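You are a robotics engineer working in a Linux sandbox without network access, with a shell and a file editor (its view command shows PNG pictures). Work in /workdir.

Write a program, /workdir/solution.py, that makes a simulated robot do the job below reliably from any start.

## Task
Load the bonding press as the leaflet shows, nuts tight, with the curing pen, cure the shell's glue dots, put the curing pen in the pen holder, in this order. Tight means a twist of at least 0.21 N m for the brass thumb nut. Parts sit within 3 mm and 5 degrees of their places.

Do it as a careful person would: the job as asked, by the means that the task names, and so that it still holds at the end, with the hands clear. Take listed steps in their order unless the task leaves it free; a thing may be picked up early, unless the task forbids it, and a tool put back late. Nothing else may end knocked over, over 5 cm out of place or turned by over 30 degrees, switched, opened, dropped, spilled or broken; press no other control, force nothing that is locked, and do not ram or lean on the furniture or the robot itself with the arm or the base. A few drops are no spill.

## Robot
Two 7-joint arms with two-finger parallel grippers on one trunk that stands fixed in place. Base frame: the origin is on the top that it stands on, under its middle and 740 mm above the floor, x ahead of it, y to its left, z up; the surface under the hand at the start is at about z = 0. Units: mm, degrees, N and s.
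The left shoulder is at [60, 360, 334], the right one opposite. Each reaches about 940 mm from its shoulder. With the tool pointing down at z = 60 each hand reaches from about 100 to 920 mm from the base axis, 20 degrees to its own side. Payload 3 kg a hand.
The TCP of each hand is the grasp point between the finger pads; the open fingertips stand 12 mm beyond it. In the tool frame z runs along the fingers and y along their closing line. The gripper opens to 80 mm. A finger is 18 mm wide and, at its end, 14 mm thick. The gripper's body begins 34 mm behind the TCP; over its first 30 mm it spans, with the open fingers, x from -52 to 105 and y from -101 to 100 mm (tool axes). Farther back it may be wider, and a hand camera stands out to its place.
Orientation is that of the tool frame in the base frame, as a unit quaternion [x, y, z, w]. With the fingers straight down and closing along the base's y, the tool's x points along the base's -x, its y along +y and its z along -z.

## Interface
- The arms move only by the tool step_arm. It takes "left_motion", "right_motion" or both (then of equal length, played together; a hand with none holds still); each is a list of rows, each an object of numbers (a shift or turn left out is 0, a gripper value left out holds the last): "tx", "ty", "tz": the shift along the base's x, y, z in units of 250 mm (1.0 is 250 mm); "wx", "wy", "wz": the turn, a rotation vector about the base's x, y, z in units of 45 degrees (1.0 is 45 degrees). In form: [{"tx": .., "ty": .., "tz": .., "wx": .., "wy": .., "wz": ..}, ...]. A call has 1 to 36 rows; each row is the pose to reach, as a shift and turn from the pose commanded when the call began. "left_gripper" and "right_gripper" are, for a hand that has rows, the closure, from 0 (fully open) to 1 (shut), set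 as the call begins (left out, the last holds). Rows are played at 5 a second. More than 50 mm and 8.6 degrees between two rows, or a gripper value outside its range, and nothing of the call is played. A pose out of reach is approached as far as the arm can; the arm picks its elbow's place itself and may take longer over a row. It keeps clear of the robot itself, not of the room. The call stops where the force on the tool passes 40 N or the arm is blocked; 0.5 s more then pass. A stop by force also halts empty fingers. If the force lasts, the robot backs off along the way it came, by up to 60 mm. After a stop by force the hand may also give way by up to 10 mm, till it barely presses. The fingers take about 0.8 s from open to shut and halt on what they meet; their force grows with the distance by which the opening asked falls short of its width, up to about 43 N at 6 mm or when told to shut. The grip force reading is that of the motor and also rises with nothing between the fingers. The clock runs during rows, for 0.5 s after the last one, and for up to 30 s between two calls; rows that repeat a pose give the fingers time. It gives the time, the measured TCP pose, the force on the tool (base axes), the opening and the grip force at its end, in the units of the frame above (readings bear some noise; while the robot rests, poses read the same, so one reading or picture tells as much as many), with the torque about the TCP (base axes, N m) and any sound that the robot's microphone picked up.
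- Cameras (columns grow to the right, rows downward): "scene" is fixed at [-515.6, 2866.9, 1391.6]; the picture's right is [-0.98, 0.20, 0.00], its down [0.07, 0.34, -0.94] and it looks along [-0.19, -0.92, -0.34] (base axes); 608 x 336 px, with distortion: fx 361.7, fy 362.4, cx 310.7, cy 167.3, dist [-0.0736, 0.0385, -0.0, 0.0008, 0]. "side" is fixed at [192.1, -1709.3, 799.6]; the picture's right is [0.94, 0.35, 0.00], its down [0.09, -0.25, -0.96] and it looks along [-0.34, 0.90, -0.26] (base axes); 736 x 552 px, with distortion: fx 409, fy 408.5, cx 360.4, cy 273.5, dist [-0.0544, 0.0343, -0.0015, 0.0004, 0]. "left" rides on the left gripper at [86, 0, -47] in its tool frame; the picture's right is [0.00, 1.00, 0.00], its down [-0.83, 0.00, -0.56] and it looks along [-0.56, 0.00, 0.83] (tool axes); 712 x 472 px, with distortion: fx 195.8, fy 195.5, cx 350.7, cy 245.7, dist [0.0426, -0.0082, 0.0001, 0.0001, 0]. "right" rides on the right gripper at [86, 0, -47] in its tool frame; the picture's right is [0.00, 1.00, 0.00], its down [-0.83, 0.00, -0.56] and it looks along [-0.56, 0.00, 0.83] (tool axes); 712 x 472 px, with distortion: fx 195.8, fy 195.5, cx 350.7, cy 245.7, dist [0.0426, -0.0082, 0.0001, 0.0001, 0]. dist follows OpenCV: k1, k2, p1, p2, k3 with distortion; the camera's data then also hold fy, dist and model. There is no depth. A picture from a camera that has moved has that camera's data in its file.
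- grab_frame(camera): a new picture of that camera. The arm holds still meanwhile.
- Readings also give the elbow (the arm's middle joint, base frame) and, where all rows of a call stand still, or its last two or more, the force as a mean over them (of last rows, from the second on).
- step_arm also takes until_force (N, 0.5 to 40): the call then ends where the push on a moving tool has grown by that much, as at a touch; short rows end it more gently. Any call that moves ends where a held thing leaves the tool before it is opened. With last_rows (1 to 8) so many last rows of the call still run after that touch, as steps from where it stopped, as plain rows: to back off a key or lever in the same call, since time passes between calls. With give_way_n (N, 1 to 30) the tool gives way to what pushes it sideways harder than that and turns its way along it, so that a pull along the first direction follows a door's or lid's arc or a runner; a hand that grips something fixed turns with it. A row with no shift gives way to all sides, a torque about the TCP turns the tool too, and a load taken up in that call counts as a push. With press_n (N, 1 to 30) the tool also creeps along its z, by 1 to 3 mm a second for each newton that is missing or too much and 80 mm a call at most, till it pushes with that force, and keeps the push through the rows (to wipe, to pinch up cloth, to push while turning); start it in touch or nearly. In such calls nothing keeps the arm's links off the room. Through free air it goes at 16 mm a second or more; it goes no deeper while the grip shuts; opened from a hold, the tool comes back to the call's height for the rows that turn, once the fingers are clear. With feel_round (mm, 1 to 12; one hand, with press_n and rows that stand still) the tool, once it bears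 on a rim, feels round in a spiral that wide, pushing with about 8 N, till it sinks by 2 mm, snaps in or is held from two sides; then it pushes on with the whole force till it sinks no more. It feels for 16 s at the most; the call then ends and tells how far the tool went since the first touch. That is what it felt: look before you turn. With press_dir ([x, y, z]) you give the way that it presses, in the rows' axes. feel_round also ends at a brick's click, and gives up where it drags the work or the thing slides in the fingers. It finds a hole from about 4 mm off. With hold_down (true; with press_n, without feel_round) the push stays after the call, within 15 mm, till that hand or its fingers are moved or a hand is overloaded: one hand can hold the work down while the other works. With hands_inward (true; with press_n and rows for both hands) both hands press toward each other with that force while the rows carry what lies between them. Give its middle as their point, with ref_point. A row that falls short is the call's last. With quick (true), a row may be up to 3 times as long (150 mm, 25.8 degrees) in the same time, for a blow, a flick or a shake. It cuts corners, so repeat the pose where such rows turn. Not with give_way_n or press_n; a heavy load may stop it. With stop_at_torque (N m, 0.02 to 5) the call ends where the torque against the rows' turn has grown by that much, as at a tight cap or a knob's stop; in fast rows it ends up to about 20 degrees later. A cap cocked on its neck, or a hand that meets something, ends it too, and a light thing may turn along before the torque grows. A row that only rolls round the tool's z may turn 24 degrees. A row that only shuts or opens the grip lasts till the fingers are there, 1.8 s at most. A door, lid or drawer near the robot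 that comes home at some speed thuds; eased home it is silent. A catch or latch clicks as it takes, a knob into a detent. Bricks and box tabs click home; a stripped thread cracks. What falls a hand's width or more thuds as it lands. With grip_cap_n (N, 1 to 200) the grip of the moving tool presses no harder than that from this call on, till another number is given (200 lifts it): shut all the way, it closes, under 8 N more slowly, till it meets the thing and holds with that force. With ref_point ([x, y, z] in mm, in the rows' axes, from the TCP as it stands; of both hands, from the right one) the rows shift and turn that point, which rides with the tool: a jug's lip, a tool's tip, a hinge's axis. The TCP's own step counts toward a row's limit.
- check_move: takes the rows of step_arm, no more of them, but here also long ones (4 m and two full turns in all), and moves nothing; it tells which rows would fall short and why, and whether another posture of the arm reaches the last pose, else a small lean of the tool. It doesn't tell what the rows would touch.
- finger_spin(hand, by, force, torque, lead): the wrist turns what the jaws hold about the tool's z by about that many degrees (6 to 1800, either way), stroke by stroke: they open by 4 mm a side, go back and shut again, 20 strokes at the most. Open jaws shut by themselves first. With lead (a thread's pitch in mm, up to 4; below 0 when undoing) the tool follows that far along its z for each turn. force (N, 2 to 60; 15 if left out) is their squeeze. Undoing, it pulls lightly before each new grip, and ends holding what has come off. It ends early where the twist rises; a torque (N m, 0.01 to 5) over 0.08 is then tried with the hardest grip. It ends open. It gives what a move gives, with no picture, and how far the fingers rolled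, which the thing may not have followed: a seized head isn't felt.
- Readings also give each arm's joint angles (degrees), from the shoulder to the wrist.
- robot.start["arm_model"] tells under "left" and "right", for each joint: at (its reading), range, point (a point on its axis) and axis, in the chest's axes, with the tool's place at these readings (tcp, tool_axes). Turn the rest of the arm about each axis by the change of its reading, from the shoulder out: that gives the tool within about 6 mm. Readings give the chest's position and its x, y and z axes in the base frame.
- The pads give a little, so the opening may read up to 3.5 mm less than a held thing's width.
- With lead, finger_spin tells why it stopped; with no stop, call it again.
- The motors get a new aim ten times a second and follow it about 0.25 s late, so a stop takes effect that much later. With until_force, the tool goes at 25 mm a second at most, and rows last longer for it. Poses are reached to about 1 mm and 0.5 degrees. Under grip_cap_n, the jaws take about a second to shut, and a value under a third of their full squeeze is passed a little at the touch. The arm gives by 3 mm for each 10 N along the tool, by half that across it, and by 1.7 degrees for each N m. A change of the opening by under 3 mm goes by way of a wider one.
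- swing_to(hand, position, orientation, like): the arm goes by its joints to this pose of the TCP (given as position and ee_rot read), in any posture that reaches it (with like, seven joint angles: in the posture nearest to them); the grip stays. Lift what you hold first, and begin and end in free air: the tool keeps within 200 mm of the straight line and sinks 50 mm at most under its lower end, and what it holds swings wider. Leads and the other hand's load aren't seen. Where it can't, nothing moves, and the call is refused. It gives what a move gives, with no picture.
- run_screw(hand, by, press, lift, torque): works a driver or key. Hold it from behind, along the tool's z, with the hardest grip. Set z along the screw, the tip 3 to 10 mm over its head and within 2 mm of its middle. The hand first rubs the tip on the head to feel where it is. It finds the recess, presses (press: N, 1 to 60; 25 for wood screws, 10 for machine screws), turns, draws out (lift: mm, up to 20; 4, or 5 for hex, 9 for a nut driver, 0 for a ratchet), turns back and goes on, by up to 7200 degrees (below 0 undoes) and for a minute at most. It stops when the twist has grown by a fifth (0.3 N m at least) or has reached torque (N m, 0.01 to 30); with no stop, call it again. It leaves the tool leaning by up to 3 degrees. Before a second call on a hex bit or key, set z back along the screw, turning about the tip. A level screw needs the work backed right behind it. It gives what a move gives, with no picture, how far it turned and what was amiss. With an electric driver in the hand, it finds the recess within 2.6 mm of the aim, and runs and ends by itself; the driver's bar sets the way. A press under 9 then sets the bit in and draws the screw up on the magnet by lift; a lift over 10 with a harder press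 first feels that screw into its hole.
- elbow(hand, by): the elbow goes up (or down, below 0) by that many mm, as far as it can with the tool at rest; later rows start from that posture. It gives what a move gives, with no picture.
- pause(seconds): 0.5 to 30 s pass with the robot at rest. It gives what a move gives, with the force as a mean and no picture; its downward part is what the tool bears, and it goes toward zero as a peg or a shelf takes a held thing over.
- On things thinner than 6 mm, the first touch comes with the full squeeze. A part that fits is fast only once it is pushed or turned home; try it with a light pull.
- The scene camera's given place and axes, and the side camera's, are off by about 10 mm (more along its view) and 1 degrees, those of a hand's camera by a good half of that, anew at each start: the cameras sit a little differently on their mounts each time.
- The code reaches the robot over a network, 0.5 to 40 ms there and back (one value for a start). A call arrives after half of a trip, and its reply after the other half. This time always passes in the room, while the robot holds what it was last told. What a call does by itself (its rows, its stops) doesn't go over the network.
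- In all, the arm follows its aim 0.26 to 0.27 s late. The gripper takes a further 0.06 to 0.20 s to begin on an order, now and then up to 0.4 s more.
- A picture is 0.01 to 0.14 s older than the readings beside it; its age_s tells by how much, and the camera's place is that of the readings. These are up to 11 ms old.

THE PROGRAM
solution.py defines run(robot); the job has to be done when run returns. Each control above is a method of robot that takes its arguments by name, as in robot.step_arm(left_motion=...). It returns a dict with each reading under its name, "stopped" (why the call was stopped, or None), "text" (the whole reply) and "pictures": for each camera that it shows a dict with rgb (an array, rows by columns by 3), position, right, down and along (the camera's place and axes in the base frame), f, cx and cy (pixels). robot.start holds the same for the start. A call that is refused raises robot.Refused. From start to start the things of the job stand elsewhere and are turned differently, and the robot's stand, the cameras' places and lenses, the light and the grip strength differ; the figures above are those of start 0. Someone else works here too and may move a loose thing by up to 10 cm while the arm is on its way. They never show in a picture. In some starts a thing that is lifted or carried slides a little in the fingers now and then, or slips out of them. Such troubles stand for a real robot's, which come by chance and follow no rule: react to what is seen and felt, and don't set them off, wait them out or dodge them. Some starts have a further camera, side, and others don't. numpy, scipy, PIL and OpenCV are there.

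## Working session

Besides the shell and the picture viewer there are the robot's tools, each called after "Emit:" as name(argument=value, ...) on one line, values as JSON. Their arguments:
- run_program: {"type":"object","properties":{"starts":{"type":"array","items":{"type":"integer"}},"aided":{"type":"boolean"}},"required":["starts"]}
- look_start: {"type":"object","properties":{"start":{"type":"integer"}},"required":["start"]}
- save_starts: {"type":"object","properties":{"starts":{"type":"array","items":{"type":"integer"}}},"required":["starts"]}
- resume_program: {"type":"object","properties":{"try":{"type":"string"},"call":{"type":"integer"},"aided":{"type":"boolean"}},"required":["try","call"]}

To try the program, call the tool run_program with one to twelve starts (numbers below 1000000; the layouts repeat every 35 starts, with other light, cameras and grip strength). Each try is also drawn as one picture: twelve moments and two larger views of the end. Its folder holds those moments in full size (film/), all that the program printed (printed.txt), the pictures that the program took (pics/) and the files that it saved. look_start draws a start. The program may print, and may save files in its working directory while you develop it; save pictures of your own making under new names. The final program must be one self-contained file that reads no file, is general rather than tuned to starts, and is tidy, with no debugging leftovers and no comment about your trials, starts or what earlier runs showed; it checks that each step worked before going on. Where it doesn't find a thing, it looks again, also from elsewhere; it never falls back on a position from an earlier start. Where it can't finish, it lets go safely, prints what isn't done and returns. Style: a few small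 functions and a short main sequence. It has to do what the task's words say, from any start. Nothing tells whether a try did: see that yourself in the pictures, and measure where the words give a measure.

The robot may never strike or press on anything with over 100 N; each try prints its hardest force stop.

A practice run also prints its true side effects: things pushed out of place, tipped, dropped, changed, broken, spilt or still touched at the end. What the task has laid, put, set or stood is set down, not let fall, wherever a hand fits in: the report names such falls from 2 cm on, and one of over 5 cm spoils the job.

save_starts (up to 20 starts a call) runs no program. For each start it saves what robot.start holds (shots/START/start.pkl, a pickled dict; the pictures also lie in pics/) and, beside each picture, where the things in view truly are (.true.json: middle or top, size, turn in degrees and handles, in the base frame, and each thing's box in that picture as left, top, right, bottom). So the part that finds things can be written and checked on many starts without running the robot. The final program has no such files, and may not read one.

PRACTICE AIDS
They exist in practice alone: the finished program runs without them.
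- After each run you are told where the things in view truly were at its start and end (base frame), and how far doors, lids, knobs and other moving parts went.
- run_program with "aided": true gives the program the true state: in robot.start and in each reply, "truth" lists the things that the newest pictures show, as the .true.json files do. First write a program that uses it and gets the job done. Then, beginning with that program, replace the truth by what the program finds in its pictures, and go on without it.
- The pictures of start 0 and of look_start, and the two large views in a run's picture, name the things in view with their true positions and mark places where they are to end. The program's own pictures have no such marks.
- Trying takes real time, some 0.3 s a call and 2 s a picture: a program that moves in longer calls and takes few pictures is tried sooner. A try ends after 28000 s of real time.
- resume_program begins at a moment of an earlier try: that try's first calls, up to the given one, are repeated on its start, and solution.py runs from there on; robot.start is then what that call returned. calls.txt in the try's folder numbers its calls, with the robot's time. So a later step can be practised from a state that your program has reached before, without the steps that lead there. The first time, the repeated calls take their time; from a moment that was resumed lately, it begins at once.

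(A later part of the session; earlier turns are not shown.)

Emit:
run_program(starts=[80,81,82,83,84,85,86,87,88,89], aided=true)

```text
start 80: the program ran to its end; ended at 1392 s after 883 calls; force stops 0; side effects: none; picture: runs/046_start80/film.png
truly, at the start (base frame, mm): locating pin middle [478.0, 37.0, 16.0], turned -69.0 degrees; locating pin middle [424.0, 123.0, 16.0], turned -156.0 degrees; locating pin middle [532.0, 324.0, 16.0], turned 7.0 degrees; grey cover shell middle [226.0, 200.0, 7.0], turned -4.0 degrees; green display middle [343.0, 223.0, 5.0], turned 27.0 degrees; cover glass middle [385.0, 325.0, 2.0], turned -73.0 degrees; black pressure plate middle [198.0, -228.0, 23.0], turned -75.0 degrees; brass thumb nut middle [375.0, -146.0, 7.0], turned 84.0 degrees; brass thumb nut middle [436.0, -74.0, 7.0], turned 44.0 degrees; curing pen middle [390.0, -320.0, 67.0], turned -90.0 degrees; pen holder top [390.0, -320.0, 6.0], turned -90.0 degrees; leaflet middle [611.0, 70.0, 133.0], turned -87.0 degrees
truly, at the end (base frame, mm): black pressure plate middle [275.0, 51.0, 103.0], turned 90.0 degrees; curing pen middle [391.0, -320.0, 67.0], turned -90.0 degrees; pen holder top [390.0, -320.0, 6.0], turned -90.0 degrees; green valve middle [385.0, -1020.0, 24.0], turned -90.0 degrees; throttle plate middle [290.0, -1020.0, 6.0], turned -90.0 degrees; blue valve middle [385.0, -1075.0, 24.0], turned -90.0 degrees; throttle plate middle [290.0, -1075.0, 6.0], turned -90.0 degrees

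start 81: the program ran to its end; ended at 2261 s after 1543 calls; force stops 2, the hardest at 40 N; side effects: none; picture: runs/046_start81/film.png
truly, at the start (base frame, mm): locating pin middle [351.0, 243.0, 16.0], turned -45.0 degrees; locating pin middle [356.0, 107.0, 16.0], turned 109.0 degrees; grey cover shell middle [392.0, -188.0, 7.0], turned 154.0 degrees; green display middle [342.0, 344.0, 5.0], turned -108.0 degrees; cover glass middle [436.0, 228.0, 12.0], turned -72.0 degrees; black pressure plate middle [182.0, -371.0, 23.0], turned -76.0 degrees; curing pen middle [340.0, -370.0, 67.0], turned -90.0 degrees; pen holder top [340.0, -370.0, 6.0], turned -90.0 degrees; leaflet middle [603.0, -2.0, 133.0], turned -90.0 degrees
truly, at the end (base frame, mm): grey cover shell middle [224.0, 0.0, 71.0], turned 90.0 degrees; green display middle [224.0, 0.0, 72.0], turned -90.0 degrees; cover glass middle [225.0, -1.0, 79.0], turned -90.0 degrees; black pressure plate middle [195.0, -303.0, 23.0], turned -95.0 degrees; brass thumb nut middle [158.0, -161.0, 7.0], turned -55.0 degrees; curing pen middle [340.0, -370.0, 67.0], turned -90.0 degrees; pen holder top [340.0, -370.0, 6.0], turned -90.0 degrees; green valve middle [335.0, -1070.0, 24.0], turned -90.0 degrees; throttle plate middle [240.0, -1070.0, 6.0], turned -90.0 degrees
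Again: the fingers did not get hold of the pressure plate
Again: the fingers did not get hold of the pressure plate
Again: the pressure plate would not go into its place
Again: the pressure plate would not go into its place
Again: the pressure plate would not go into its place
Again: the pressure plate would not go into its place
Again: the pressure plate would not go into its place
Again: the pressure plate would not go into its place
Again: the pressure plate would not go into its place
Again: the pressure plate would not go into its place
Again: the pressure plate would not go into its place
Again: the pressure plate would not go into its place
Again: the pressure plate would not go into its place
Again: the pressure plate would not go into its place
Stopped, since it kept going wrong. Not done: loading the pressure plate, tightening the nuts, curing the glue dots and putting the pen back

start 82: the program ran to its end; ended at 1605 s after 985 calls; force stops 1, the hardest at 40 N; side effects: bp pen was dropped, not set down; curing pen was let fall 6 cm into its place; picture: runs/046_start82/film.png
truly, at the start (base frame, mm): locating pin middle [478.0, 369.0, 16.0], turned 22.0 degrees; locating pin middle [257.0, 491.0, 16.0], turned -51.0 degrees; locating pin middle [359.0, 63.0, 16.0], turned 5.0 degrees; locating pin middle [263.0, 536.0, 16.0], turned -173.0 degrees; grey cover shell middle [335.0, 268.0, 7.0], turned -63.0 degrees; green display middle [405.0, 557.0, 5.0], turned 116.0 degrees; cover glass middle [341.0, 414.0, 2.0], turned -79.0 degrees; black pressure plate middle [191.0, -136.0, 23.0], turned 124.0 degrees; brass thumb nut middle [141.0, 19.0, 7.0], turned 59.0 degrees; brass thumb nut middle [349.0, -42.0, 7.0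], turned 176.0 degrees; curing pen middle [340.0, -220.0, 67.0], turned -90.0 degrees; pen holder top [340.0, -220.0, 6.0], turned -90.0 degrees; leaflet middle [547.0, 129.0, 133.0], turned -90.0 degrees
truly, at the end (base frame, mm): locating pin middle [262.0, 114.0, 70.0], turned -27.0 degrees; locating pin middle [188.0, 115.0, 70.0], turned 76.0 degrees; grey cover shell middle [224.0, 150.0, 71.0], turned -90.0 degrees; green display middle [224.0, 151.0, 72.0], turned 89.0 degrees; cover glass middle [226.0, 150.0, 79.0], turned 90.0 degrees; black pressure plate middle [225.0, 149.0, 103.0], turned 90.0 degrees; brass thumb nut middle [225.0, 72.0, 113.0], turned 159.0 degrees; brass thumb nut middle [225.0, 228.0, 113.0], turned -10.0 degrees; curing pen middle [340.0, -220.0, 67.0], turned -101.0 degrees; pen holder top [340.0, -220.0, 6.0], turned -90.0 degrees; green valve middle [335.0, -920.0, 24.0], turned -90.0 degrees; blue valve middle [335.0, -975.0, 24.0], turned -90.0 degrees; throttle plate middle [240.0, -920.0, 6.0], turned -90.0 degrees; throttle plate middle [240.0, -975.0, 6.0], turned -90.0 degrees; yellow valve middle [335.0, -1030.0, 24.0], turned -90.0 degrees; black clamp bar middle [415.0, -1015.0, 5.0], turned -90.0 degrees
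Again: the glass is not where it was
Again: the thumb nut is not where it was

start 83: the program ran to its end; ended at 1271 s after 823 calls; force stops 0; side effects: none; picture: runs/046_start83/film.png
truly, at the start (base frame, mm): locating pin middle [256.0, 358.0, 16.0], turned -167.0 degrees; grey cover shell middle [446.0, 8.0, 7.0], turned 96.0 degrees; green display middle [543.0, 305.0, 5.0], turned -76.0 degrees; cover glass middle [352.0, 219.0, 2.0], turned -78.0 degrees; black pressure plate middle [242.0, -290.0, 23.0], turned -10.0 degrees; brass thumb nut middle [169.0, -178.0, 7.0], turned -82.0 degrees; brass thumb nut middle [444.0, -184.0, 7.0], turned -148.0 degrees; curing pen middle [390.0, -420.0, 67.0], turned -90.0 degrees; pen holder top [390.0, -420.0, 6.0], turned -90.0 degrees; leaflet middle [637.0, -24.0, 133.0], turned -88.0 degrees
truly, at the end (base frame, mm): locating pin middle [312.0, -14.0, 70.0], turned -176.0 degrees; locating pin middle [312.0, -86.0, 70.0], turned -139.0 degrees; locating pin middle [238.0, -86.0, 70.0], turned -26.0 degrees; locating pin middle [238.0, -14.0, 70.0], turned 101.0 degrees; grey cover shell middle [274.0, -50.0, 71.0], turned 90.0 degrees; green display middle [273.0, -51.0, 72.0], turned -90.0 degrees; cover glass middle [275.0, -49.0, 79.0], turned -90.0 degrees; black pressure plate middle [275.0, -49.0, 103.0], turned -90.0 degrees; brass thumb nut middle [275.0, -128.0, 113.0], turned 145.0 degrees; brass thumb nut middle [275.0, 28.0, 113.0], turned 74.0 degrees; curing pen middle [390.0, -421.0, 67.0], turned -90.0 degrees; pen holder top [390.0, -420.0, 6.0], turned -90.0 degrees
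Again: the glass is not where it was
Again: the fingers did not get hold of the pressure plate
Again: the fingers did not get hold of the pressure plate

start 84: the program ran to its end; ended at 1175 s after 788 calls; force stops 1, the hardest at 40 N; side effects: none; picture: runs/046_start84/film.png
truly, at the start (base frame, mm): locating pin middle [417.0, 117.0, 16.0], turned 18.0 degrees; locating pin middle [460.0, 133.0, 16.0], turned -57.0 degrees; grey cover shell middle [375.0, 345.0, 7.0], turned -2.0 degrees; green display middle [444.0, 17.0, 5.0], turned 61.0 degrees; cover glass middle [362.0, 260.0, 2.0], turned -105.0 degrees; black pressure plate middle [293.0, -261.0, 23.0], turned 151.0 degrees; brass thumb nut middle [490.0, -164.0, 7.0], turned -10.0 degrees; brass thumb nut middle [460.0, -312.0, 7.0], turned -50.0 degrees; curing pen middle [390.0, -420.0, 67.0], turned -90.0 degrees; pen holder top [390.0, -420.0, 6.0], turned -90.0 degrees; leaflet middle [643.0, -80.0, 133.0], turned -92.0 degrees
truly, at the end (base frame, mm): locating pin middle [238.0, -86.0, 70.0], turned 174.0 degrees; locating pin middle [312.0, -14.0, 70.0], turned 78.0 degrees; locating pin middle [312.0, -86.0, 70.0], turned 4.0 degrees; locating pin middle [239.0, -14.0, 70.0], turned 0.0 degrees; grey cover shell middle [275.0, -50.0, 71.0], turned -90.0 degrees; cover glass middle [276.0, -51.0, 79.0], turned -90.0 degrees; black pressure plate middle [275.0, -50.0, 103.0], turned 90.0 degrees; brass thumb nut middle [275.0, -128.0, 113.0], turned 54.0 degrees; brass thumb nut middle [275.0, 28.0, 113.0], turned -133.0 degrees; curing pen middle [389.0, -419.0, 67.0], turned -91.0 degrees; pen holder top [390.0, -420.0, 6.0], turned -90.0 degrees
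Again: the locating pin is not where it was
Again: the right hand could not get to [239. -86. 119.]
Again: the fingers did not get hold of the shell
Again: the fingers did not get hold of the shell
Again: the fingers did not get hold of the pressure plate

start 85: the program ran to its end; ended at 1271 s after 848 calls; force stops 0; side effects: none; picture: runs/046_start85/film.png
truly, at the start (base frame, mm): locating pin middle [408.0, 350.0, 16.0], turned -73.0 degrees; locating pin middle [393.0, 116.0, 16.0], turned 10.0 degrees; locating pin middle [461.0, 62.0, 16.0], turned 35.0 degrees; grey cover shell middle [428.0, -12.0, 7.0], turned -1.0 degrees; green display middle [182.0, 228.0, 5.0], turned -41.0 degrees; cover glass middle [422.0, 203.0, 11.0], turned -91.0 degrees; black pressure plate middle [307.0, -260.0, 23.0], turned 146.0 degrees; brass thumb nut middle [454.0, -286.0, 7.0], turned 36.0 degrees; brass thumb nut middle [486.0, -207.0, 7.0], turned -95.0 degrees; curing pen middle [390.0, -420.0, 67.0], turned -90.0 degrees; pen holder top [390.0, -420.0, 6.0], turned -90.0 degrees; leaflet middle [634.0, -41.0, 133.0], turned -92.0 degrees
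truly, at the end (base frame, mm): locating pin middle [239.0, -86.0, 70.0], turned 133.0 degrees; locating pin middle [235.0, -13.0, 73.0], turned 165.0 degrees; grey cover shell middle [275.0, -51.0, 71.0], turned 90.0 degrees; green display middle [275.0, -51.0, 72.0], turned -91.0 degrees; cover glass middle [276.0, -50.0, 79.0], turned -89.0 degrees; black pressure plate middle [274.0, -49.0, 103.0], turned 90.0 degrees; brass thumb nut middle [275.0, 28.0, 113.0], turned -94.0 degrees; brass thumb nut middle [275.0, -128.0, 113.0], turned -57.0 degrees; curing pen middle [385.0, -413.0, 67.0], turned -94.0 degrees; pen holder top [390.0, -420.0, 6.0], turned -90.0 degrees
Again: the fallen pin is not where it was
Again: the fallen pin is not where it was
Stopped, since no curing pen is to be found. Not done: curing the glue dots and putting the pen back

start 86: the program ran to its end; ended at 1102 s after 919 calls; force stops 2, the hardest at 40 N; side effects: none; picture: runs/046_start86/film.png
truly, at the start (base frame, mm): locating pin middle [184.0, 79.0, 16.0], turned -87.0 degrees; locating pin middle [283.0, 291.0, 16.0], turned -31.0 degrees; locating pin middle [495.0, -227.0, 16.0], turned -79.0 degrees; grey cover shell middle [140.0, -87.0, 7.0], turned 6.0 degrees; green display middle [113.0, 178.0, 5.0], turned -119.0 degrees; cover glass middle [480.0, 118.0, 14.0], turned -102.0 degrees; black pressure plate middle [379.0, -317.0, 23.0], turned 98.0 degrees; brass thumb nut middle [312.0, -607.0, 7.0], turned 48.0 degrees; brass thumb nut middle [466.0, -110.0, 7.0], turned 162.0 degrees; curing pen middle [390.0, -520.0, 67.0], turned -90.0 degrees; pen holder top [390.0, -520.0, 6.0], turned -90.0 degrees; leaflet middle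 [657.0, -186.0, 133.0], turned -92.0 degrees
truly, at the end (base frame, mm): locating pin middle [238.0, -114.0, 70.0], turned -105.0 degrees; locating pin middle [312.0, -186.0, 70.0], turned 15.0 degrees; locating pin middle [237.0, -186.0, 72.0], turned -165.0 degrees; locating pin middle [311.0, -114.0, 70.0], turned -161.0 degrees; grey cover shell middle [274.0, -150.0, 71.0], turned -91.0 degrees; green display middle [275.0, -150.0, 72.0], turned -91.0 degrees; cover glass middle [273.0, -150.0, 79.0], turned -92.0 degrees; black pressure plate middle [287.0, -179.0, 106.0], turned 96.0 degrees; brass thumb nut middle [312.0, -607.0, 7.0], turned 48.0 degrees; brass thumb nut middle [466.0, -110.0, 7.0], turned 162.0 degrees; curing pen middle [390.0, -520.0, 67.0], turned -90.0 degrees; pen holder top [390.0, -520.0, 6.0], turned -90.0 degrees
Again: the pressure plate would not go into its place
Again: the pressure plate would not go into its place
Again: the pressure plate would not go into its place
Again: the pressure plate would not go into its place
Again: the pressure plate would not go into its place
Again: the pressure plate would not go into its place
Again: the pressure plate would not go into its place
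Again: the pressure plate would not go into its place
Again: the pressure plate would not go into its place
Again: the pressure plate would not go into its place
Again: the pressure plate would not go into its place
Again: the pressure plate would not go into its place
Again: the pressure plate would not go into its place
Stopped, since it kept going wrong. Not done: loading the pressure plate, tightening the nuts, curing the glue dots and putting the pen back

start 87: the program ran to its end; ended at 776 s after 455 calls; force stops 0; side effects: none; picture: runs/046_start87/film.png
truly, at the start (base frame, mm): locating pin middle [541.0, 299.0, 16.0], turned 152.0 degrees; locating pin middle [385.0, -60.0, 16.0], turned -152.0 degrees; grey cover shell middle [354.0, 315.0, 7.0], turned -31.0 degrees; green display middle [178.0, 106.0, 5.0], turned -39.0 degrees; cover glass middle [356.0, 133.0, 2.0], turned -82.0 degrees; black pressure plate middle [410.0, -246.0, 23.0], turned -71.0 degrees; brass thumb nut middle [462.0, 5.0, 7.0], turned -62.0 degrees; brass thumb nut middle [474.0, -387.0, 7.0], turned 90.0 degrees; curing pen middle [390.0, -420.0, 67.0], turned -90.0 degrees; pen holder top [390.0, -420.0, 6.0], turned -90.0 degrees; leaflet middle [642.0, -35.0, 133.0], turned -96.0 degrees
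truly, at the end (base frame, mm): locating pin middle [312.0, -14.0, 70.0], turned 105.0 degrees; locating pin middle [238.0, -14.0, 70.0], turned -59.0 degrees; locating pin middle [275.0, -24.0, 80.0], turned -36.0 degrees; grey cover shell middle [354.0, 315.0, 7.0], turned -31.0 degrees; green display middle [178.0, 106.0, 5.0], turned -39.0 degrees; cover glass middle [356.0, 133.0, 2.0], turned -82.0 degrees; black pressure plate middle [410.0, -246.0, 23.0], turned -71.0 degrees; brass thumb nut middle [462.0, 5.0, 7.0], turned -62.0 degrees; brass thumb nut middle [474.0, -387.0, 7.0], turned 90.0 degrees; curing pen middle [390.0, -420.0, 67.0], turned -90.0 degrees; pen holder top [390.0, -420.0, 6.0], turned -90.0 degrees
Again: the fingers did not get hold of the fallen pin
Stopped, since no locating pin is to be found. Not done: loading the locating pins, loading the shell, loading the display, loading the glass, loading the pressure plate, tightening the nuts, curing the glue dots and putting the pen back

start 88: the program ran to its end; ended at 2252 s after 1323 calls; force stops 2, the hardest at 40 N; side effects: none; picture: runs/046_start88/film.png
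truly, at the start (base frame, mm): locating pin middle [525.0, 379.0, 16.0], turned -33.0 degrees; locating pin middle [374.0, -29.0, 16.0], turned 33.0 degrees; locating pin middle [122.0, 235.0, 16.0], turned -46.0 degrees; locating pin middle [442.0, 27.0, 16.0], turned 12.0 degrees; grey cover shell middle [376.0, 227.0, 7.0], turned -60.0 degrees; green display middle [219.0, 186.0, 5.0], turned 31.0 degrees; cover glass middle [461.0, 265.0, 12.0], turned -72.0 degrees; black pressure plate middle [317.0, -220.0, 23.0], turned -158.0 degrees; brass thumb nut middle [157.0, -76.0, 7.0], turned -137.0 degrees; brass thumb nut middle [372.0, -79.0, 7.0], turned -151.0 degrees; curing pen middle [390.0, -320.0, 67.0], turned -90.0 degrees; pen holder top [390.0, -320.0, 6.0], turned -90.0 degrees; leaflet middle [624.0, 73.0, 133.0], turned -92.0 degrees
truly, at the end (base frame, mm): locating pin middle [238.0, 14.0, 70.0], turned -166.0 degrees; locating pin middle [312.0, 86.0, 70.0], turned 12.0 degrees; locating pin middle [238.0, 86.0, 70.0], turned -107.0 degrees; locating pin middle [312.0, 14.0, 70.0], turned 130.0 degrees; grey cover shell middle [275.0, 50.0, 71.0], turned -91.0 degrees; green display middle [275.0, 51.0, 72.0], turned 89.0 degrees; cover glass middle [274.0, 50.0, 79.0], turned -91.0 degrees; black pressure plate middle [275.0, 51.0, 103.0], turned -90.0 degrees; brass thumb nut middle [275.0, -28.0, 113.0], turned 92.0 degrees; brass thumb nut middle [275.0, 128.0, 113.0], turned 27.0 degrees; curing pen middle [389.0, -321.0, 67.0], turned -90.0 degrees; pen holder top [390.0, -320.0, 6.0], turned -90.0 degrees; green valve middle [385.0, -1020.0, 24.0], turned -90.0 degrees; throttle plate middle [290.0, -1020.0, 6.0], turned -90.0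 degrees; blue valve middle [385.0, -1075.0, 24.0], turned -90.0 degrees; throttle plate middle [290.0, -1075.0, 6.0], turned -90.0 degrees
Again: the fingers did not get hold of the pressure plate
Again: the fingers did not get hold of the pressure plate
Again: the fingers did not get hold of the pressure plate
Again: the fingers did not get hold of the pressure plate
Again: the fingers did not get hold of the pressure plate
Again: the fingers did not get hold of the pressure plate
Again: the fingers did not get hold of the pressure plate
Again: the fingers did not get hold of the pressure plate
Again: the fingers did not get hold of the pressure plate
Again: the fingers did not get hold of the pressure plate
Again: the thumb nut is not where it was

start 89: the program ran to its end; ended at 1637 s after 1291 calls; force stops 1, the hardest at 40 N; side effects: none; picture: runs/046_start89/film.png
truly, at the start (base frame, mm): locating pin middle [552.0, 130.0, 16.0], turned 111.0 degrees; grey cover shell middle [348.0, -130.0, 7.0], turned 102.0 degrees; cover glass middle [386.0, 183.0, 16.0], turned -112.0 degrees; black pressure plate middle [252.0, -413.0, 23.0], turned -92.0 degrees; brass thumb nut middle [406.0, -323.0, 7.0], turned 173.0 degrees; curing pen middle [340.0, -470.0, 67.0], turned -90.0 degrees; pen holder top [340.0, -470.0, 6.0], turned -90.0 degrees; leaflet middle [559.0, -137.0, 133.0], turned -91.0 degrees
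truly, at the end (base frame, mm): locating pin middle [188.0, -64.0, 70.0], turned 64.0 degrees; grey cover shell middle [225.0, -100.0, 71.0], turned 90.0 degrees; cover glass middle [227.0, -100.0, 79.0], turned -90.0 degrees; black pressure plate middle [251.0, -412.0, 23.0], turned -91.0 degrees; brass thumb nut middle [271.0, -284.0, 7.0], turned 8.0 degrees; brass thumb nut middle [406.0, -323.0, 7.0], turned 173.0 degrees; curing pen middle [340.0, -470.0, 67.0], turned -90.0 degrees; pen holder top [340.0, -470.0, 6.0], turned -90.0 degrees
Again: the fingers did not get hold of the pressure plate
Again: the pressure plate would not go into its place
Again: the pressure plate would not go into its place
Again: the pressure plate would not go into its place
Again: the pressure plate would not go into its place
Again: the pressure plate would not go into its place
Again: the pressure plate would not go into its place
Again: the pressure plate would not go into its place
Again: the pressure plate would not go into its place
Again: the pressure plate would not go into its place
Again: the pressure plate would not go into its place
Again: the pressure plate would not go into its place
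Again: the pressure plate would not go into its place
Again: the pressure plate would not go into its place
Stopped, since it kept going wrong. Not done: loading the pressure plate, tightening the nuts, curing the glue dots and putting the pen back
```

```bash
cd /workdir && ls && wc -l src/*.py && cat mk.py && cat lg
```

```text
V0.pkl
base.py
cache
cal.pkl
cam.py
corr_r0.npy
dev.py
ed.py
feas.pkl
h_brute.py
h_collect.py
h_drop.py
h_dry.py
h_flip.py
h_log.py
h_multi.py
h_probe.py
h_slip.py
h_t.py
lg
lib.py
mk.py
mont.py
old
pics
res.py
runs
shots
solution.py
src
src_bak1
src_bak2
src_bak3
src_bak4
src_bak5
start0
states
t_att.py
t_c.py
t_chk.py
t_feas.py
t_hold.py
t_inhand.py
t_ly.py
t_ly2.py
t_ly3.py
t_mem.py
t_pin.py
t_pin2.py
t_pin3.py
t_pin4.py
t_pin5.py
t_press.py
t_shot.py
t_stock.py
t_sv.out
t_sv.py
t_touch.py
t_why.py
tab.py
todo
v
  281 src/p1_core.py
  252 src/p2_vision.py
  297 src/p3_things.py
  277 src/p4_plan.py
  440 src/p5_work.py
  158 src/p6_job.py
 1705 total
import sys,glob
# mk.py [harness]  -> lib.py (all parts) and solution.py (parts + harness)
text='\n\n'.join(open(f).read() for f in sorted(glob.glob('src/p*.py')))
open('lib.py','w').write(text)
for h in sys.argv[1:]: text+='\n\n'+open(h).read()
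open('solution.py','w').write(text)
#!/bin/bash
# lg run [from-pattern] [width]
grep -v "^ *[0-9]* *search\|check_hold \(left\|right\)$\| take \[\| recheck <\| measure_at <\| lower \(left\|right\)\|STATE\| measure_nut " runs/$1*/log.txt | sed -n "/${2:-.}/,\$p" | sed 's/locating //; s/: it sank and bears again.*/ sank/' | cut -c1-${3:-170}
```

```bash
cd /workdir && cat src/p1_core.py src/p2*.py
```

```text
"""Loads the bonding press, tightens its nuts, cures the glue dots and puts the curing pen back.

Lengths are in mm and angles in degrees, in the base frame unless a name says otherwise.
"""
from collections import Counter, namedtuple
from contextlib import suppress
from copy import copy
from dataclasses import dataclass, replace
from functools import lru_cache
from itertools import islice, product

import cv2
import numpy as np
from scipy.ndimage import map_coordinates
from scipy.optimize import least_squares
from scipy.spatial.transform import Rotation as Rot

UP = np.array([0., 0., 1.])
CAMERA = np.array([86., 0., -47.])  # a hand camera's place in its tool frame
HIGH = 315.  # a fingertip height that clears everything on the bench
AT_REST = [25, 0, -85, 111, 0, 69, 0]  # joint angles that turn the shoulder's bulge out of the other arm's way

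# Where the hands take pictures of the bench: bearing and distance from the arm's base, and lean.
STATIONS = (45, 330, 20), (18, 480, 15), (0, 330, 20), (-14, 480, 15), (-45, 520, 15), (-40, 330, 20), (-80, 300, 20)
OTHER_STATIONS = (60, 300, 25), (30, 400, 10), (5, 500, 5), (-20, 270, 30), (-30, 470, 5), (-60, 400, 15), (-70, 260, 30)


class Trouble(Exception):
    """A step that did not work, and may be tried again."""


class GiveUp(Exception):
    """The job can't be finished."""


# ---------------------------------------------------------------- geometry

def wrap(angle, period=360.):
    return (angle + period / 2) % period - period / 2


def turn(yaw):
    return Rot.from_euler('z', yaw, degrees=True)


def heading(yaw):
    return np.array([np.cos(np.radians(yaw)), np.sin(np.radians(yaw)), 0.])


def bearing(vector):
    return np.degrees(np.arctan2(vector[1], vector[0]))


def gap(a, b):
    """Distance between two points, seen from above."""
    return float(np.hypot(a[0] - b[0], a[1] - b[1]))


def at_height(p, z):
    return np.array([p[0], p[1], z], float)


class Pose(namedtuple('Pose', 'p yaw lean')):
    """A hand's pose with level jaws. At yaw 0 its camera is on the robot's side; lean raises the camera."""

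    @property
    def rot(self):
        return Rot.from_euler('yz', [180 + self.lean, self.yaw], degrees=True)

    def shifted(self, by):
        return self._replace(p=self.p + by)

    def at_height(self, z):
        return self._replace(p=at_height(self.p, z))


# ---------------------------------------------------------------- the hands

class Hand:
    """One arm with its gripper and camera."""

    def __init__(self, robot, name):
        self.robot, self.name = robot, name
        self.side = 1 if name == 'left' else -1
        self.base = at_height(robot.start['arm_model'][name]['point'][0], robot.start['chest position'][2])
        self.mount = np.zeros(6)  # how the camera sits off its given place, in its own axes
        self.white = None  # the bench's colour in this camera
        self.held = None  # what it carries, in the tool frame
        self.grip = None  # how that was taken, and what for
        self.parked = False
        self.read(robot.start)

    def read(self, reply):
        self.reply = reply
        self.p = np.array(reply[self.name + '_position'], float)
        self.rot = Rot.from_quat(reply[self.name + '_ee_rot'])
        self.width = reply[self.name + '_grip_width']
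        self.joints = list(reply[self.name + '_joint angles'])
        self.stopped = reply['stopped']
        yaw = bearing(self.rot.apply([0, 1, 0])) - 90
        finger = self.rot.apply(UP)
        self.pose = Pose(self.p, yaw, np.degrees(np.arctan2(-finger @ heading(yaw), -finger[2])))

    def polar(self, pose):
        """Bearing, distance, height, wrist roll and lean of a pose, about this arm's own base."""
        azimuth = bearing(pose.p - self.base)
        return np.array([azimuth, gap(pose.p, self.base), pose.p[2],
                         wrap(pose.yaw - azimuth + 45 * self.side), pose.lean])

    def unpolar(self, azimuth, radius, z, roll, lean):
        return Pose(at_height(self.base + radius * heading(azimuth), z), azimuth + roll - 45 * self.side, lean)

    def wrist(self, pose):
        """About where the forearm ends, from the shoulder."""
        finger = pose.rot.apply(UP)
        back = pose.p - 207 * finger - self.base
        outward = at_height(back, 0) - (at_height(back, 0) @ finger) * finger
        return back - 88 * outward / np.linalg.norm(outward)

    def slack(self, pose):
        """How far the arm stays from being folded up, stretched or out of wrist roll; below 0 it can't."""
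        span = np.linalg.norm(self.wrist(pose))
        return min(span - 228, 700 - span, gap(pose.p - 207 * pose.rot.apply(UP), self.base) - 200, 2 * (156 - abs(self.polar(pose)[3])))

    def elbow_room(self, pose):
        """How far the wrist stays from crowding the other arm's base, and the forearm from crowding the trunk."""
        forearm = at_height(self.wrist(pose), 0)
        nearest = self.base + forearm * np.clip(-self.base @ forearm / (forearm @ forearm), 0, 1)
        return min(gap(pose.p - 207 * pose.rot.apply(UP), self.base * [1, -1, 1]) - 230,
                   1.5 * (gap(nearest, (np.clip(nearest[0], -96, 0), 0)) - 105))

    def arc(self, start, end):
        """Poses on a way that is straight far from the arm's base and goes round it near by, so that the arm doesn't fold up."""
        a, b = self.polar(start), self.polar(end)
        length = np.hypot(np.radians(b[0] - a[0]) * max(a[1], b[1]), np.linalg.norm((b - a)[1:3]))
        count = int(max(length / 40, np.hypot(abs(b[0] - a[0] + b[3] - a[3]), b[4] - a[4]) / 7.5)) + 1
        poses = []
        for k in range(1, count):
            step = a + (b - a) * k / count
            half, off = np.radians([min(abs(b[0] - a[0]) / 2, 80), min(abs(step[0] - (a[0] + b[0]) / 2), 80)])
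            step[1] = max(step[1] * np.cos(half) / np.cos(off), min(step[1], 400))
            while step[1] < 400 and abs(step[3]) < 150 and self.slack(self.unpolar(*step)) < 0:
                step[1] += 5
            poses.append(self.unpolar(*step))
        return poses + [end]

    def rows(self, poses):
        rows, last = [], np.zeros(3)
        for pose in poses:
            spin = (pose.rot * self.rot.inv()).as_rotvec(degrees=True)
            if np.linalg.norm(spin - last) > 180:  # a turn that goes on past half a circle
                spin *= 1 - 360 / np.linalg.norm(spin)
            rows.append(dict(zip(('tx', 'ty', 'tz', 'wx', 'wy', 'wz'), map(float, [*(pose.p - self.p) / 250, *spin / 45]))))
            last = spin
        return rows

    def call(self, control, **arguments):
        try:
            self.read(control(**arguments))
        except self.robot.Refused as refusal:
            raise Trouble(f'the robot refused a move: {refusal}') from refusal

    def step(self, rows, opening=None, **options):
        if opening is not None:
            options[self.name + '_gripper'] = float(np.clip(1 - opening / 80, 0, 1))
        self.call(self.robot.step_arm, **{self.name + '_motion': rows}, **options)

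    def follow(self, poses, speed=42, rest=0, opening=None, **options):
        """Moves through the poses, by at most `speed` mm a row; False where something stopped it."""
        path, last = [], self.pose
        for pose in poses:
            yaw, lean = wrap(pose.yaw - last.yaw), pose.lean - last.lean
            count = int(max(np.linalg.norm(pose.p - last.p) / speed, np.hypot(yaw, lean) / 7.8)) + 1
            path += [Pose(last.p + (pose.p - last.p) * k, last.yaw + yaw * k, last.lean + lean * k)
                     for k in np.arange(1, count + 1) / count]
            last = pose
        path += [last] * rest
        while path:
            count = min(len(path), 36)
            while sum(abs(wrap(b.yaw - a.yaw)) for a, b in zip(path, path[1:count])) > 150:
                count -= 1
            self.step(self.rows(path[:count]), opening, **options)
            if self.stopped:
                return False
            path = path[count:]
            if path and np.linalg.norm(path[0].p - self.p) > 48:
                return self.follow(path, speed, 0, opening, **options)
        return True

    def error(self, pose):
        return max(np.linalg.norm(pose.p - self.p), 2 * np.degrees((pose.rot * self.rot.inv()).magnitude()))

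    def settle(self, pose, within=.5):
        """Corrects the small error that a move leaves."""
        for _ in range(4):
            if self.error(pose) < within or not self.follow([pose], speed=15, rest=1):
                break
        return self.error(pose) < within + 1.5

    def unwind(self):
        """Rolls the wrist back toward the middle of its range."""
        by = -self.side * (self.joints[6] + 45)
        self.follow([self.pose._replace(yaw=self.pose.yaw + by * k) for k in (.5, 1)])

    def swing_to(self, pose, joints):
        self.call(self.robot.swing_to, hand=self.name, position=pose.p.tolist(), orientation=pose.rot.as_quat().tolist(), like=joints)

    def set_opening(self, opening):
        """Opens or shuts the fingers. A stop by force halts them, so then it eases off and asks again."""
        for rise in 0, .5, .5, 1, 1:
            self.step([{'tz': rise / 250}] * (2 + int(abs(opening - self.width) / 25)), opening)
            if not self.stopped:
                return True
        return False

    def look(self):
        return View(self.robot.grab_frame(camera=self.name)['pictures'][self.name], self)


class View:
    """A hand camera's picture, with the way between its pixels and the room."""

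    def __init__(self, picture, hand):
        self.picture, self.hand, self.pose = picture, hand, hand.pose
        self.rgb = picture['rgb']
        self.given = np.array([picture['right'], picture['down'], picture['along']]).T
        self.lens = hand.p + hand.rot.apply(CAMERA)
        height, width = self.rgb.shape[:2]
        self.open = np.zeros((height, width), bool)  # off the picture's rim and clear of the hand's own fingers
        self.open[3:int(.64 * height), 3:-3] = True
        self.open[3:int(.9 * height), abs(np.arange(width) - picture['cx']) < .9 * hand.width] = True

    def without(self, mask):
        """The view with a part of it painted over in the colours round that part."""
        view, kept = copy(self), np.float32(~mask)
        paint = cv2.blur(self.rgb * kept[..., None], (25, 25)) / (cv2.blur(kept, (25, 25))[..., None] + 1e-6)
        view.rgb, view.open = np.where(mask[..., None], np.uint8(paint + .5), self.rgb), self.open & ~mask
        return view

    @property
    def eye(self):
        return self.lens + self.given @ self.hand.mount[:3]

    @property
    def axes(self):
        return self.given @ cv2.Rodrigues(np.radians(self.hand.mount[3:]))[0]

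    def distort(self, x, y):
        k1, k2, p1, p2 = self.picture.get('dist', [0] * 4)[:4]
        r = x * x + y * y
        gain = 1 + (k1 + k2 * r) * r
        return x * gain + 2 * p1 * x * y + p2 * (r + 2 * x * x), y * gain + 2 * p2 * x * y + p1 * (r + 2 * y * y)

    def pixels(self, points):
        x, y, z = np.tensordot(self.axes, points - self.eye, (0, -1))
        depth = np.maximum(z, np.sqrt(x * x + y * y) / 2.4 + 1e-6)
        x, y = self.distort(x / depth, y / depth)
        p = self.picture
        return np.stack([p['cx'] + p['f'] * x, p['cy'] + p.get('fy', p['f']) * y], -1)

    def rays(self, pixels):
        p, pixels = self.picture, np.asarray(pixels, float)
        x, y = u, v = (pixels[..., 0] - p['cx']) / p['f'], (pixels[..., 1] - p['cy']) / p.get('fy', p['f'])
        for _ in range(8):
            a, b = self.distort(x, y)
            x, y = x + u - a, y + v - b
        return np.stack([x, y, np.ones_like(x)], -1) @ self.axes.T

    def sees(self, points):
        u, v = np.moveaxis(self.pixels(points), -1, 0).astype(int)
        return self.open[v.clip(0, self.open.shape[0] - 1), u.clip(0, self.open.shape[1] - 1)]

    def remoteness(self, points):
        """Low for what the camera sees from near and from above."""
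        return np.sqrt((points - self.eye) ** 2 @ [2.2, 2.2, 1])

    def sample(self, image, points):
        pixels = self.pixels(points).astype(np.float32)
        if pixels.ndim == 3:
            return cv2.remap(image, pixels, None, cv2.INTER_LINEAR, borderMode=cv2.BORDER_REPLICATE)
        return map_coordinates(image, pixels.T[::-1], order=1, mode='nearest')
# ---------------------------------------------------------------- seeing

# A colour's range of hue and its usual strength, against the bench taken as white.
COLOURS = {'amber': (0, 35, .4), 'brass': (30, 60, .4), 'green': (62, 115, .4), 'pine': (125, 155, .25),
           'teal': (115, 225, .1), 'slate': (195, 255, .06), 'blue': (200, 240, .25), 'purple': (238, 290, .25)}


@lru_cache(maxsize=30)
def channel(view, name):
    """How strongly each pixel shows a colour, about 1 for the real thing; the other names give brightness."""
    rgb = view.rgb / np.float32(view.hand.white)
    if name not in COLOURS:
        grey = rgb @ np.float32([1, 1, 1]) / 3
        if name == 'shine':  # the same in the shade as in the light
            return 5 * np.log(np.maximum(grey, .4))
        return (grey - 1) * {'light': 2, 'dark': -2}[name]
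    low, high, usual = COLOURS[name]
    rgb = cv2.GaussianBlur(rgb, (0, 0), .6)
    hue, saturation, value = cv2.split(cv2.cvtColor(rgb, cv2.COLOR_RGB2HSV))
    strength = np.maximum(rgb @ np.float32([-.69, 1, -.31]), 0) if name == 'teal' else saturation * value
    strength *= np.clip(((high - low) / 2 - abs(wrap(hue - (low + high) / 2))) / 8 + .5, 0, 1) / usual
    if name == 'brass':  # its glare burns out red and green alike
        strength[(np.minimum(view.rgb[..., 0], view.rgb[..., 1]) > 235) & (saturation > .12)] = 1.5
    return strength


def bench_colour(views):
    points = Chart((330, 0, 0), (250, 600), 15).points(0)
    return np.median(np.concatenate([view.sample(view.rgb, points)[view.sees(points)] for view in views]), 0)


# A model's edge: the channel is higher inside than outside, or just differs if it isn't `signed`. It shows
# where `facing` holds the cosine between its normal and the way to the camera.
Edge = namedtuple('Edge', 'points normals channel facing signed', defaults=[True])
ALL, FAR, NEAR, SIDE = (-2, 2), (-2, 0), (0, 2), (-.14, .14)


def circles(places, radius, z, colour, facing=ALL, sign=1):
    """Level circles. With sign -1 the channel is higher outside, with 0 on either side."""
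    normals = np.array([heading(a) for a in np.arange(0, 360, 7.5 if facing == SIDE else 15 if radius > 6.5 else 22.5)])
    points = np.concatenate([at_height(place, z) + radius * normals for place in places])
    return Edge(points, (sign or 1) * np.tile(normals, (len(places), 1)), colour, facing, sign != 0)


def line(through, z, colour, facing=ALL, spacing=5.):
    """An edge through some points, with the inside on its right."""
    points, normals = [], []
    for a, b in zip(through, through[1:]):
        count = int(gap(a, b) / spacing) + 1
        points += list(np.linspace(at_height(a, z), at_height(b, z), 2 * count + 1)[1::2])
        normals += [heading(bearing(np.subtract(b, a)) + 90)] * count
    return Edge(np.array(points), np.array(normals), colour, facing)


def corners(x, y):
    return [(a * x, b * y) for a, b in ((1, 1), (1, -1), (-1, -1), (-1, 1))]


def rectangle(length, width, z, colour, facing=ALL, middle=(0, 0)):
    return line(np.add((corners(length / 2, width / 2) * 2)[:5], middle), z, colour, facing)


def flanks(profile, z, colour):
    """The two sides of something that is as wide to the left of its x axis as to the right."""
    return [line(through, z, colour, ALL, 2.) for through in (profile, [(x, -y) for x, y in profile[::-1]])]


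def band(x, radius, colour, signed=True):
    """An edge over the back of a cylinder that lies along x, with the inside toward -x."""
    points = [(x, radius * np.sin(a), radius * (1 + np.cos(a))) for a in np.linspace(-1.4, 1.4, 25)]
    return Edge(np.array(points), np.tile(heading(0), (25, 1)), colour, ALL, signed)


MIDDLE = [(0, 0)]
SHIFT, SLIDE, RISE, FREE = np.eye(6)[:2], np.eye(6)[[0, 1, 5]], np.eye(6)[2:3], np.eye(6)


def showing(view, edges, p, rot):
    """The parts of the edges that a view can show."""
    shown = []
    for edge in edges:
        points = p + rot.apply(edge.points)
        toward = rot.inv().apply(view.eye - points)[:, :2]
        cosine = (toward * edge.normals[:, :2]).sum(1) / (np.linalg.norm(toward, axis=1) + 1e-6)
        keep = (cosine >= edge.facing[0]) & (cosine < edge.facing[1]) & view.sees(points)
        if keep.sum() > 1:
            shown.append(edge._replace(points=edge.points[keep], normals=edge.normals[keep]))
    return shown


def contrast(view, edges, places, turns, reach):
    """For each trial pose, the mean step of the picture across the edges."""
    steps = []
    for edge in edges:
        probes = np.concatenate([edge.points - reach * edge.normals, edge.points + reach * edge.normals])
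        values = view.sample(channel(view, edge.channel), places[:, None] + probes @ turns.transpose(0, 2, 1))
        inside, outside = np.split(values, 2, axis=1)
        steps.append(np.tanh(inside - outside if edge.signed else abs(inside - outside)))
    return np.concatenate(steps, 1).mean(1)


def fit(edges, p, rot, views, moves=SLIDE, step=2.):
    """Moves a model, only in the ways listed (shift and turn, six numbers each), till its edges lie best
    on those of the pictures. Gives the place, the turn and the contrast."""
    shown = [(view, part) for view in views if (part := showing(view, edges, p, rot))]
    if not shown:
        return p, rot, 0.
    lever = max(np.linalg.norm(edge.points[:, :2], axis=1).max() for edge in edges)
    trials = np.array(list(product([0, 1, -1, 2, -2][:5 if len(moves) < 4 else 3], repeat=len(moves)))) @ moves
    for _ in range(30):
        places = p + step * trials[:, :3]
        turns = Rot.from_rotvec(step / max(lever, 25) * trials[:, 3:]) * rot
        scores = np.mean([contrast(view, part, places, turns.as_matrix(), max(step, np.linalg.norm(p - view.eye) / 220))
                          for view, part in shown], 0)
        best = scores.argmax()
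        p, rot = places[best], turns[best]
        if best == 0 or len(moves) < 4 and abs(trials[best]).max() < 1.5:
            step /= 2
        if step < .1:
            break
    return p, rot, scores[best]


def best_fit(edges, places, rots, views, moves, step=2.):
    return max((fit(edges, p, rot, views, moves, step) for p, rot in product(places, rots)), key=lambda result: result[2])


class Chart:
    """A level patch of the room, drawn from the views that look at each of its points most squarely."""

    def __init__(self, centre, half, cell):
        self.cell, self.level = cell, centre[2]
        self.x, self.y = (centre[k] + cell * np.arange(-(half[k] // cell), half[k] // cell + 1) for k in (0, 1))

    def points(self, z):
        x, y = np.meshgrid(self.x, self.y, indexing='ij')
        return np.stack([x, y, np.full_like(x, self.level + z, float)], -1)

    def lookup(self, view, z):
        """The column, row and remoteness of each point in a view, filled in from every eighth point."""
        x, y = np.meshgrid(*(axis[0] + 8 * self.cell * np.arange(len(axis) // 8 + 2) for axis in (self.x, self.y)), indexing='ij')
        points = np.stack([x, y, np.full_like(x, self.level + z, float)], -1)
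        coarse = np.float32(np.dstack([view.pixels(points), view.remoteness(points)]))
        return cv2.split(cv2.warpAffine(coarse, np.eye(2, 3) * 8, (len(self.y), len(self.x))))

    def draw(self, views, z, name, count=3, least=1, treat=lambda layer: layer):
        """The median of a channel over the best views at each point; 0 where too few see it."""
        costs = np.full((count, len(self.x), len(self.y)), np.inf, np.float32)
        layers = np.zeros_like(costs)
        for view in views:
            u, v, cost = self.lookup(view, z)
            layer = treat(cv2.remap(channel(view, name), u, v, cv2.INTER_LINEAR, borderMode=cv2.BORDER_REPLICATE))
            cost[cv2.remap(np.uint8(view.open), u, v, cv2.INTER_NEAREST) == 0] = np.inf
            for k in range(count):  # sorts it in among the best so far
                better = cost < costs[k]
                costs[k], cost = np.minimum(cost, costs[k]), np.maximum(cost, costs[k])
                layers[k], layer = np.where(better, layer, layers[k]), np.where(better, layers[k], layer)
        seen = np.isfinite(costs)
        return np.median(np.where(seen, layers, layers[0]), 0) * seen[least - 1]

    def spots(self, views, z, sign, radius):
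        """How much lighter (or darker) each point is than the circle round it, in the direction where that is least."""
        def treat(layer):
            layer = cv2.GaussianBlur(sign * layer, (0, 0), radius / 4.5 / self.cell)
            shifts = [np.round(heading(a)[:2] * radius / self.cell).astype(int) for a in range(0, 180, 30)]
            return layer - np.max([np.roll(layer, s, (0, 1)) + np.roll(layer, -s, (0, 1)) for s in shifts], 0) / 2
        return self.draw(views, z, 'shine', 5, 2, treat)

    def kernel(self, edge, yaw, reach):
        radius = int((np.linalg.norm(edge.points[:, :2], axis=1).max() + reach) / self.cell) + 2
        kernel = np.zeros((2 * radius + 1,) * 2, np.float32)
        for shift in np.array([-1, -.5, .5, 1]) * reach:
            cells = np.round(turn(yaw).apply(edge.points + shift * edge.normals)[:, :2] / self.cell).astype(int) + radius
            np.add.at(kernel, tuple(cells.T), -np.sign(shift) / 2 / len(cells))
        return cv2.GaussianBlur(kernel, (0, 0), .6)

    def match(self, views, edges, yaws, reach=4.):
        """At each point, how well the worst of the edges matches at the best of the yaws, and that yaw."""
        images = [self.draw(views, float(edge.points[0, 2]), edge.channel) for edge in edges]
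        images = [np.minimum(image, 1) if edge.channel in COLOURS else image for image, edge in zip(images, edges)]
        best, best_yaws = np.full_like(images[0], -9), np.zeros_like(images[0])
        for yaw in yaws:
            scores = np.min([cv2.filter2D(image, -1, self.kernel(edge, yaw, reach)) for image, edge in zip(images, edges)], 0)
            best_yaws[scores > best] = yaw
            best = np.maximum(best, scores)
        return best, best_yaws

    def peaks(self, scores, yaws, count=1, apart=20):
        """The highest scores, each with its place and yaw."""
        scores, points, found = scores.copy(), self.points(0), []
        for _ in range(count):
            cell = np.unravel_index(scores.argmax(), scores.shape)
            found.append((float(scores[cell]), points[cell], float(yaws[cell])))
            scores[np.linalg.norm(points - points[cell], axis=-1) < apart] = -9
        return found


# ---------------------------------------------------------------- the press and the cameras' mounts

DECK = 64.  # the height of the press's deck
HOLES = corners(36, 36.5)  # in the press's frame, whose x runs from stud to stud
STUDS = [(78, 0), (-78, 0)]
RING = [circles(MIDDLE, 6.25, DECK, 'light'), circles(MIDDLE, 4.25, DECK, 'light', sign=-1)]


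def ring_pixels(view, p, yaw):
    """The pixels at which a view shows the bright rings round the four pin holes, by the hole's number."""
    found = {}
    for k, hole in enumerate(HOLES):
        chart = Chart(p + turn(yaw).apply(at_height(hole, 0)), (27, 27), 1)
        (_, place, _), = chart.peaks(*chart.match([view], RING, [0], 1.5))
        place, _, score = fit(RING, place, turn(0), [view], SHIFT, 1.)
        if score > .3 and view.sees(place + UP * DECK):
            found[k] = view.pixels(place + UP * DECK)
    return found if len(found) > 2 else {}


def over(views, p):
    return [view for view in views if view.sees(p + UP * DECK) and gap(view.eye, p) < 300]


def find_press(views):
    """The rough middle and yaw of the press's deck: the dark rectangle that has the rings."""
    chart = Chart((330, 0, 0), (330, 660), 4)
    sides = [line(ends, DECK, 'dark') for ends in zip(corners(94, 53), np.roll(corners(94, 53), -1, 0))]
    for _, p, yaw in chart.peaks(*chart.match(views, sides, np.arange(0, 180, 6), 16), 8, 40):
        if sum(bool(ring_pixels(view, p, yaw)) for view in over(views, p)) > 1:
            return p, yaw
    raise Trouble('the press is not in sight')


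def calibrate(views, p, yaw):
    """Fits the cameras' mounts and the press's place to the rings, as seen in the views."""
    hands = list({view.hand: 0 for view in views})
    holes = np.array([at_height(hole, DECK) for hole in HOLES])

    def misses(x):
        for k, hand in enumerate(hands):
            hand.mount = x[3 + 6 * k:9 + 6 * k].copy()
        places = at_height(x, 0) + turn(x[2]).apply(holes)
        return np.concatenate([(view.pixels(places[list(rings)]) - list(rings.values())).ravel() for view, rings in seen]
                              + [hand.mount * np.repeat([.02, .2], 3) for hand in hands])

    x = np.concatenate([p[:2], [yaw]] + [hand.mount for hand in hands])
    for _ in range(2):
        seen = [(view, rings) for view in views if (rings := ring_pixels(view, at_height(x, 0), x[2]))]
        if any(sum(view.hand is hand for view, _ in seen) < 3 for hand in hands):
            raise Trouble("the press's pin holes are not in sight")
        for scale in (4, 1, .3):
            x = least_squares(misses, x, loss='cauchy', f_scale=scale).x
    calibrate.info = np.median(abs(misses(x))), np.mean(abs(misses(x)) > 1), len(seen), len(views)
    return at_height(x, 0), x[2]
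```

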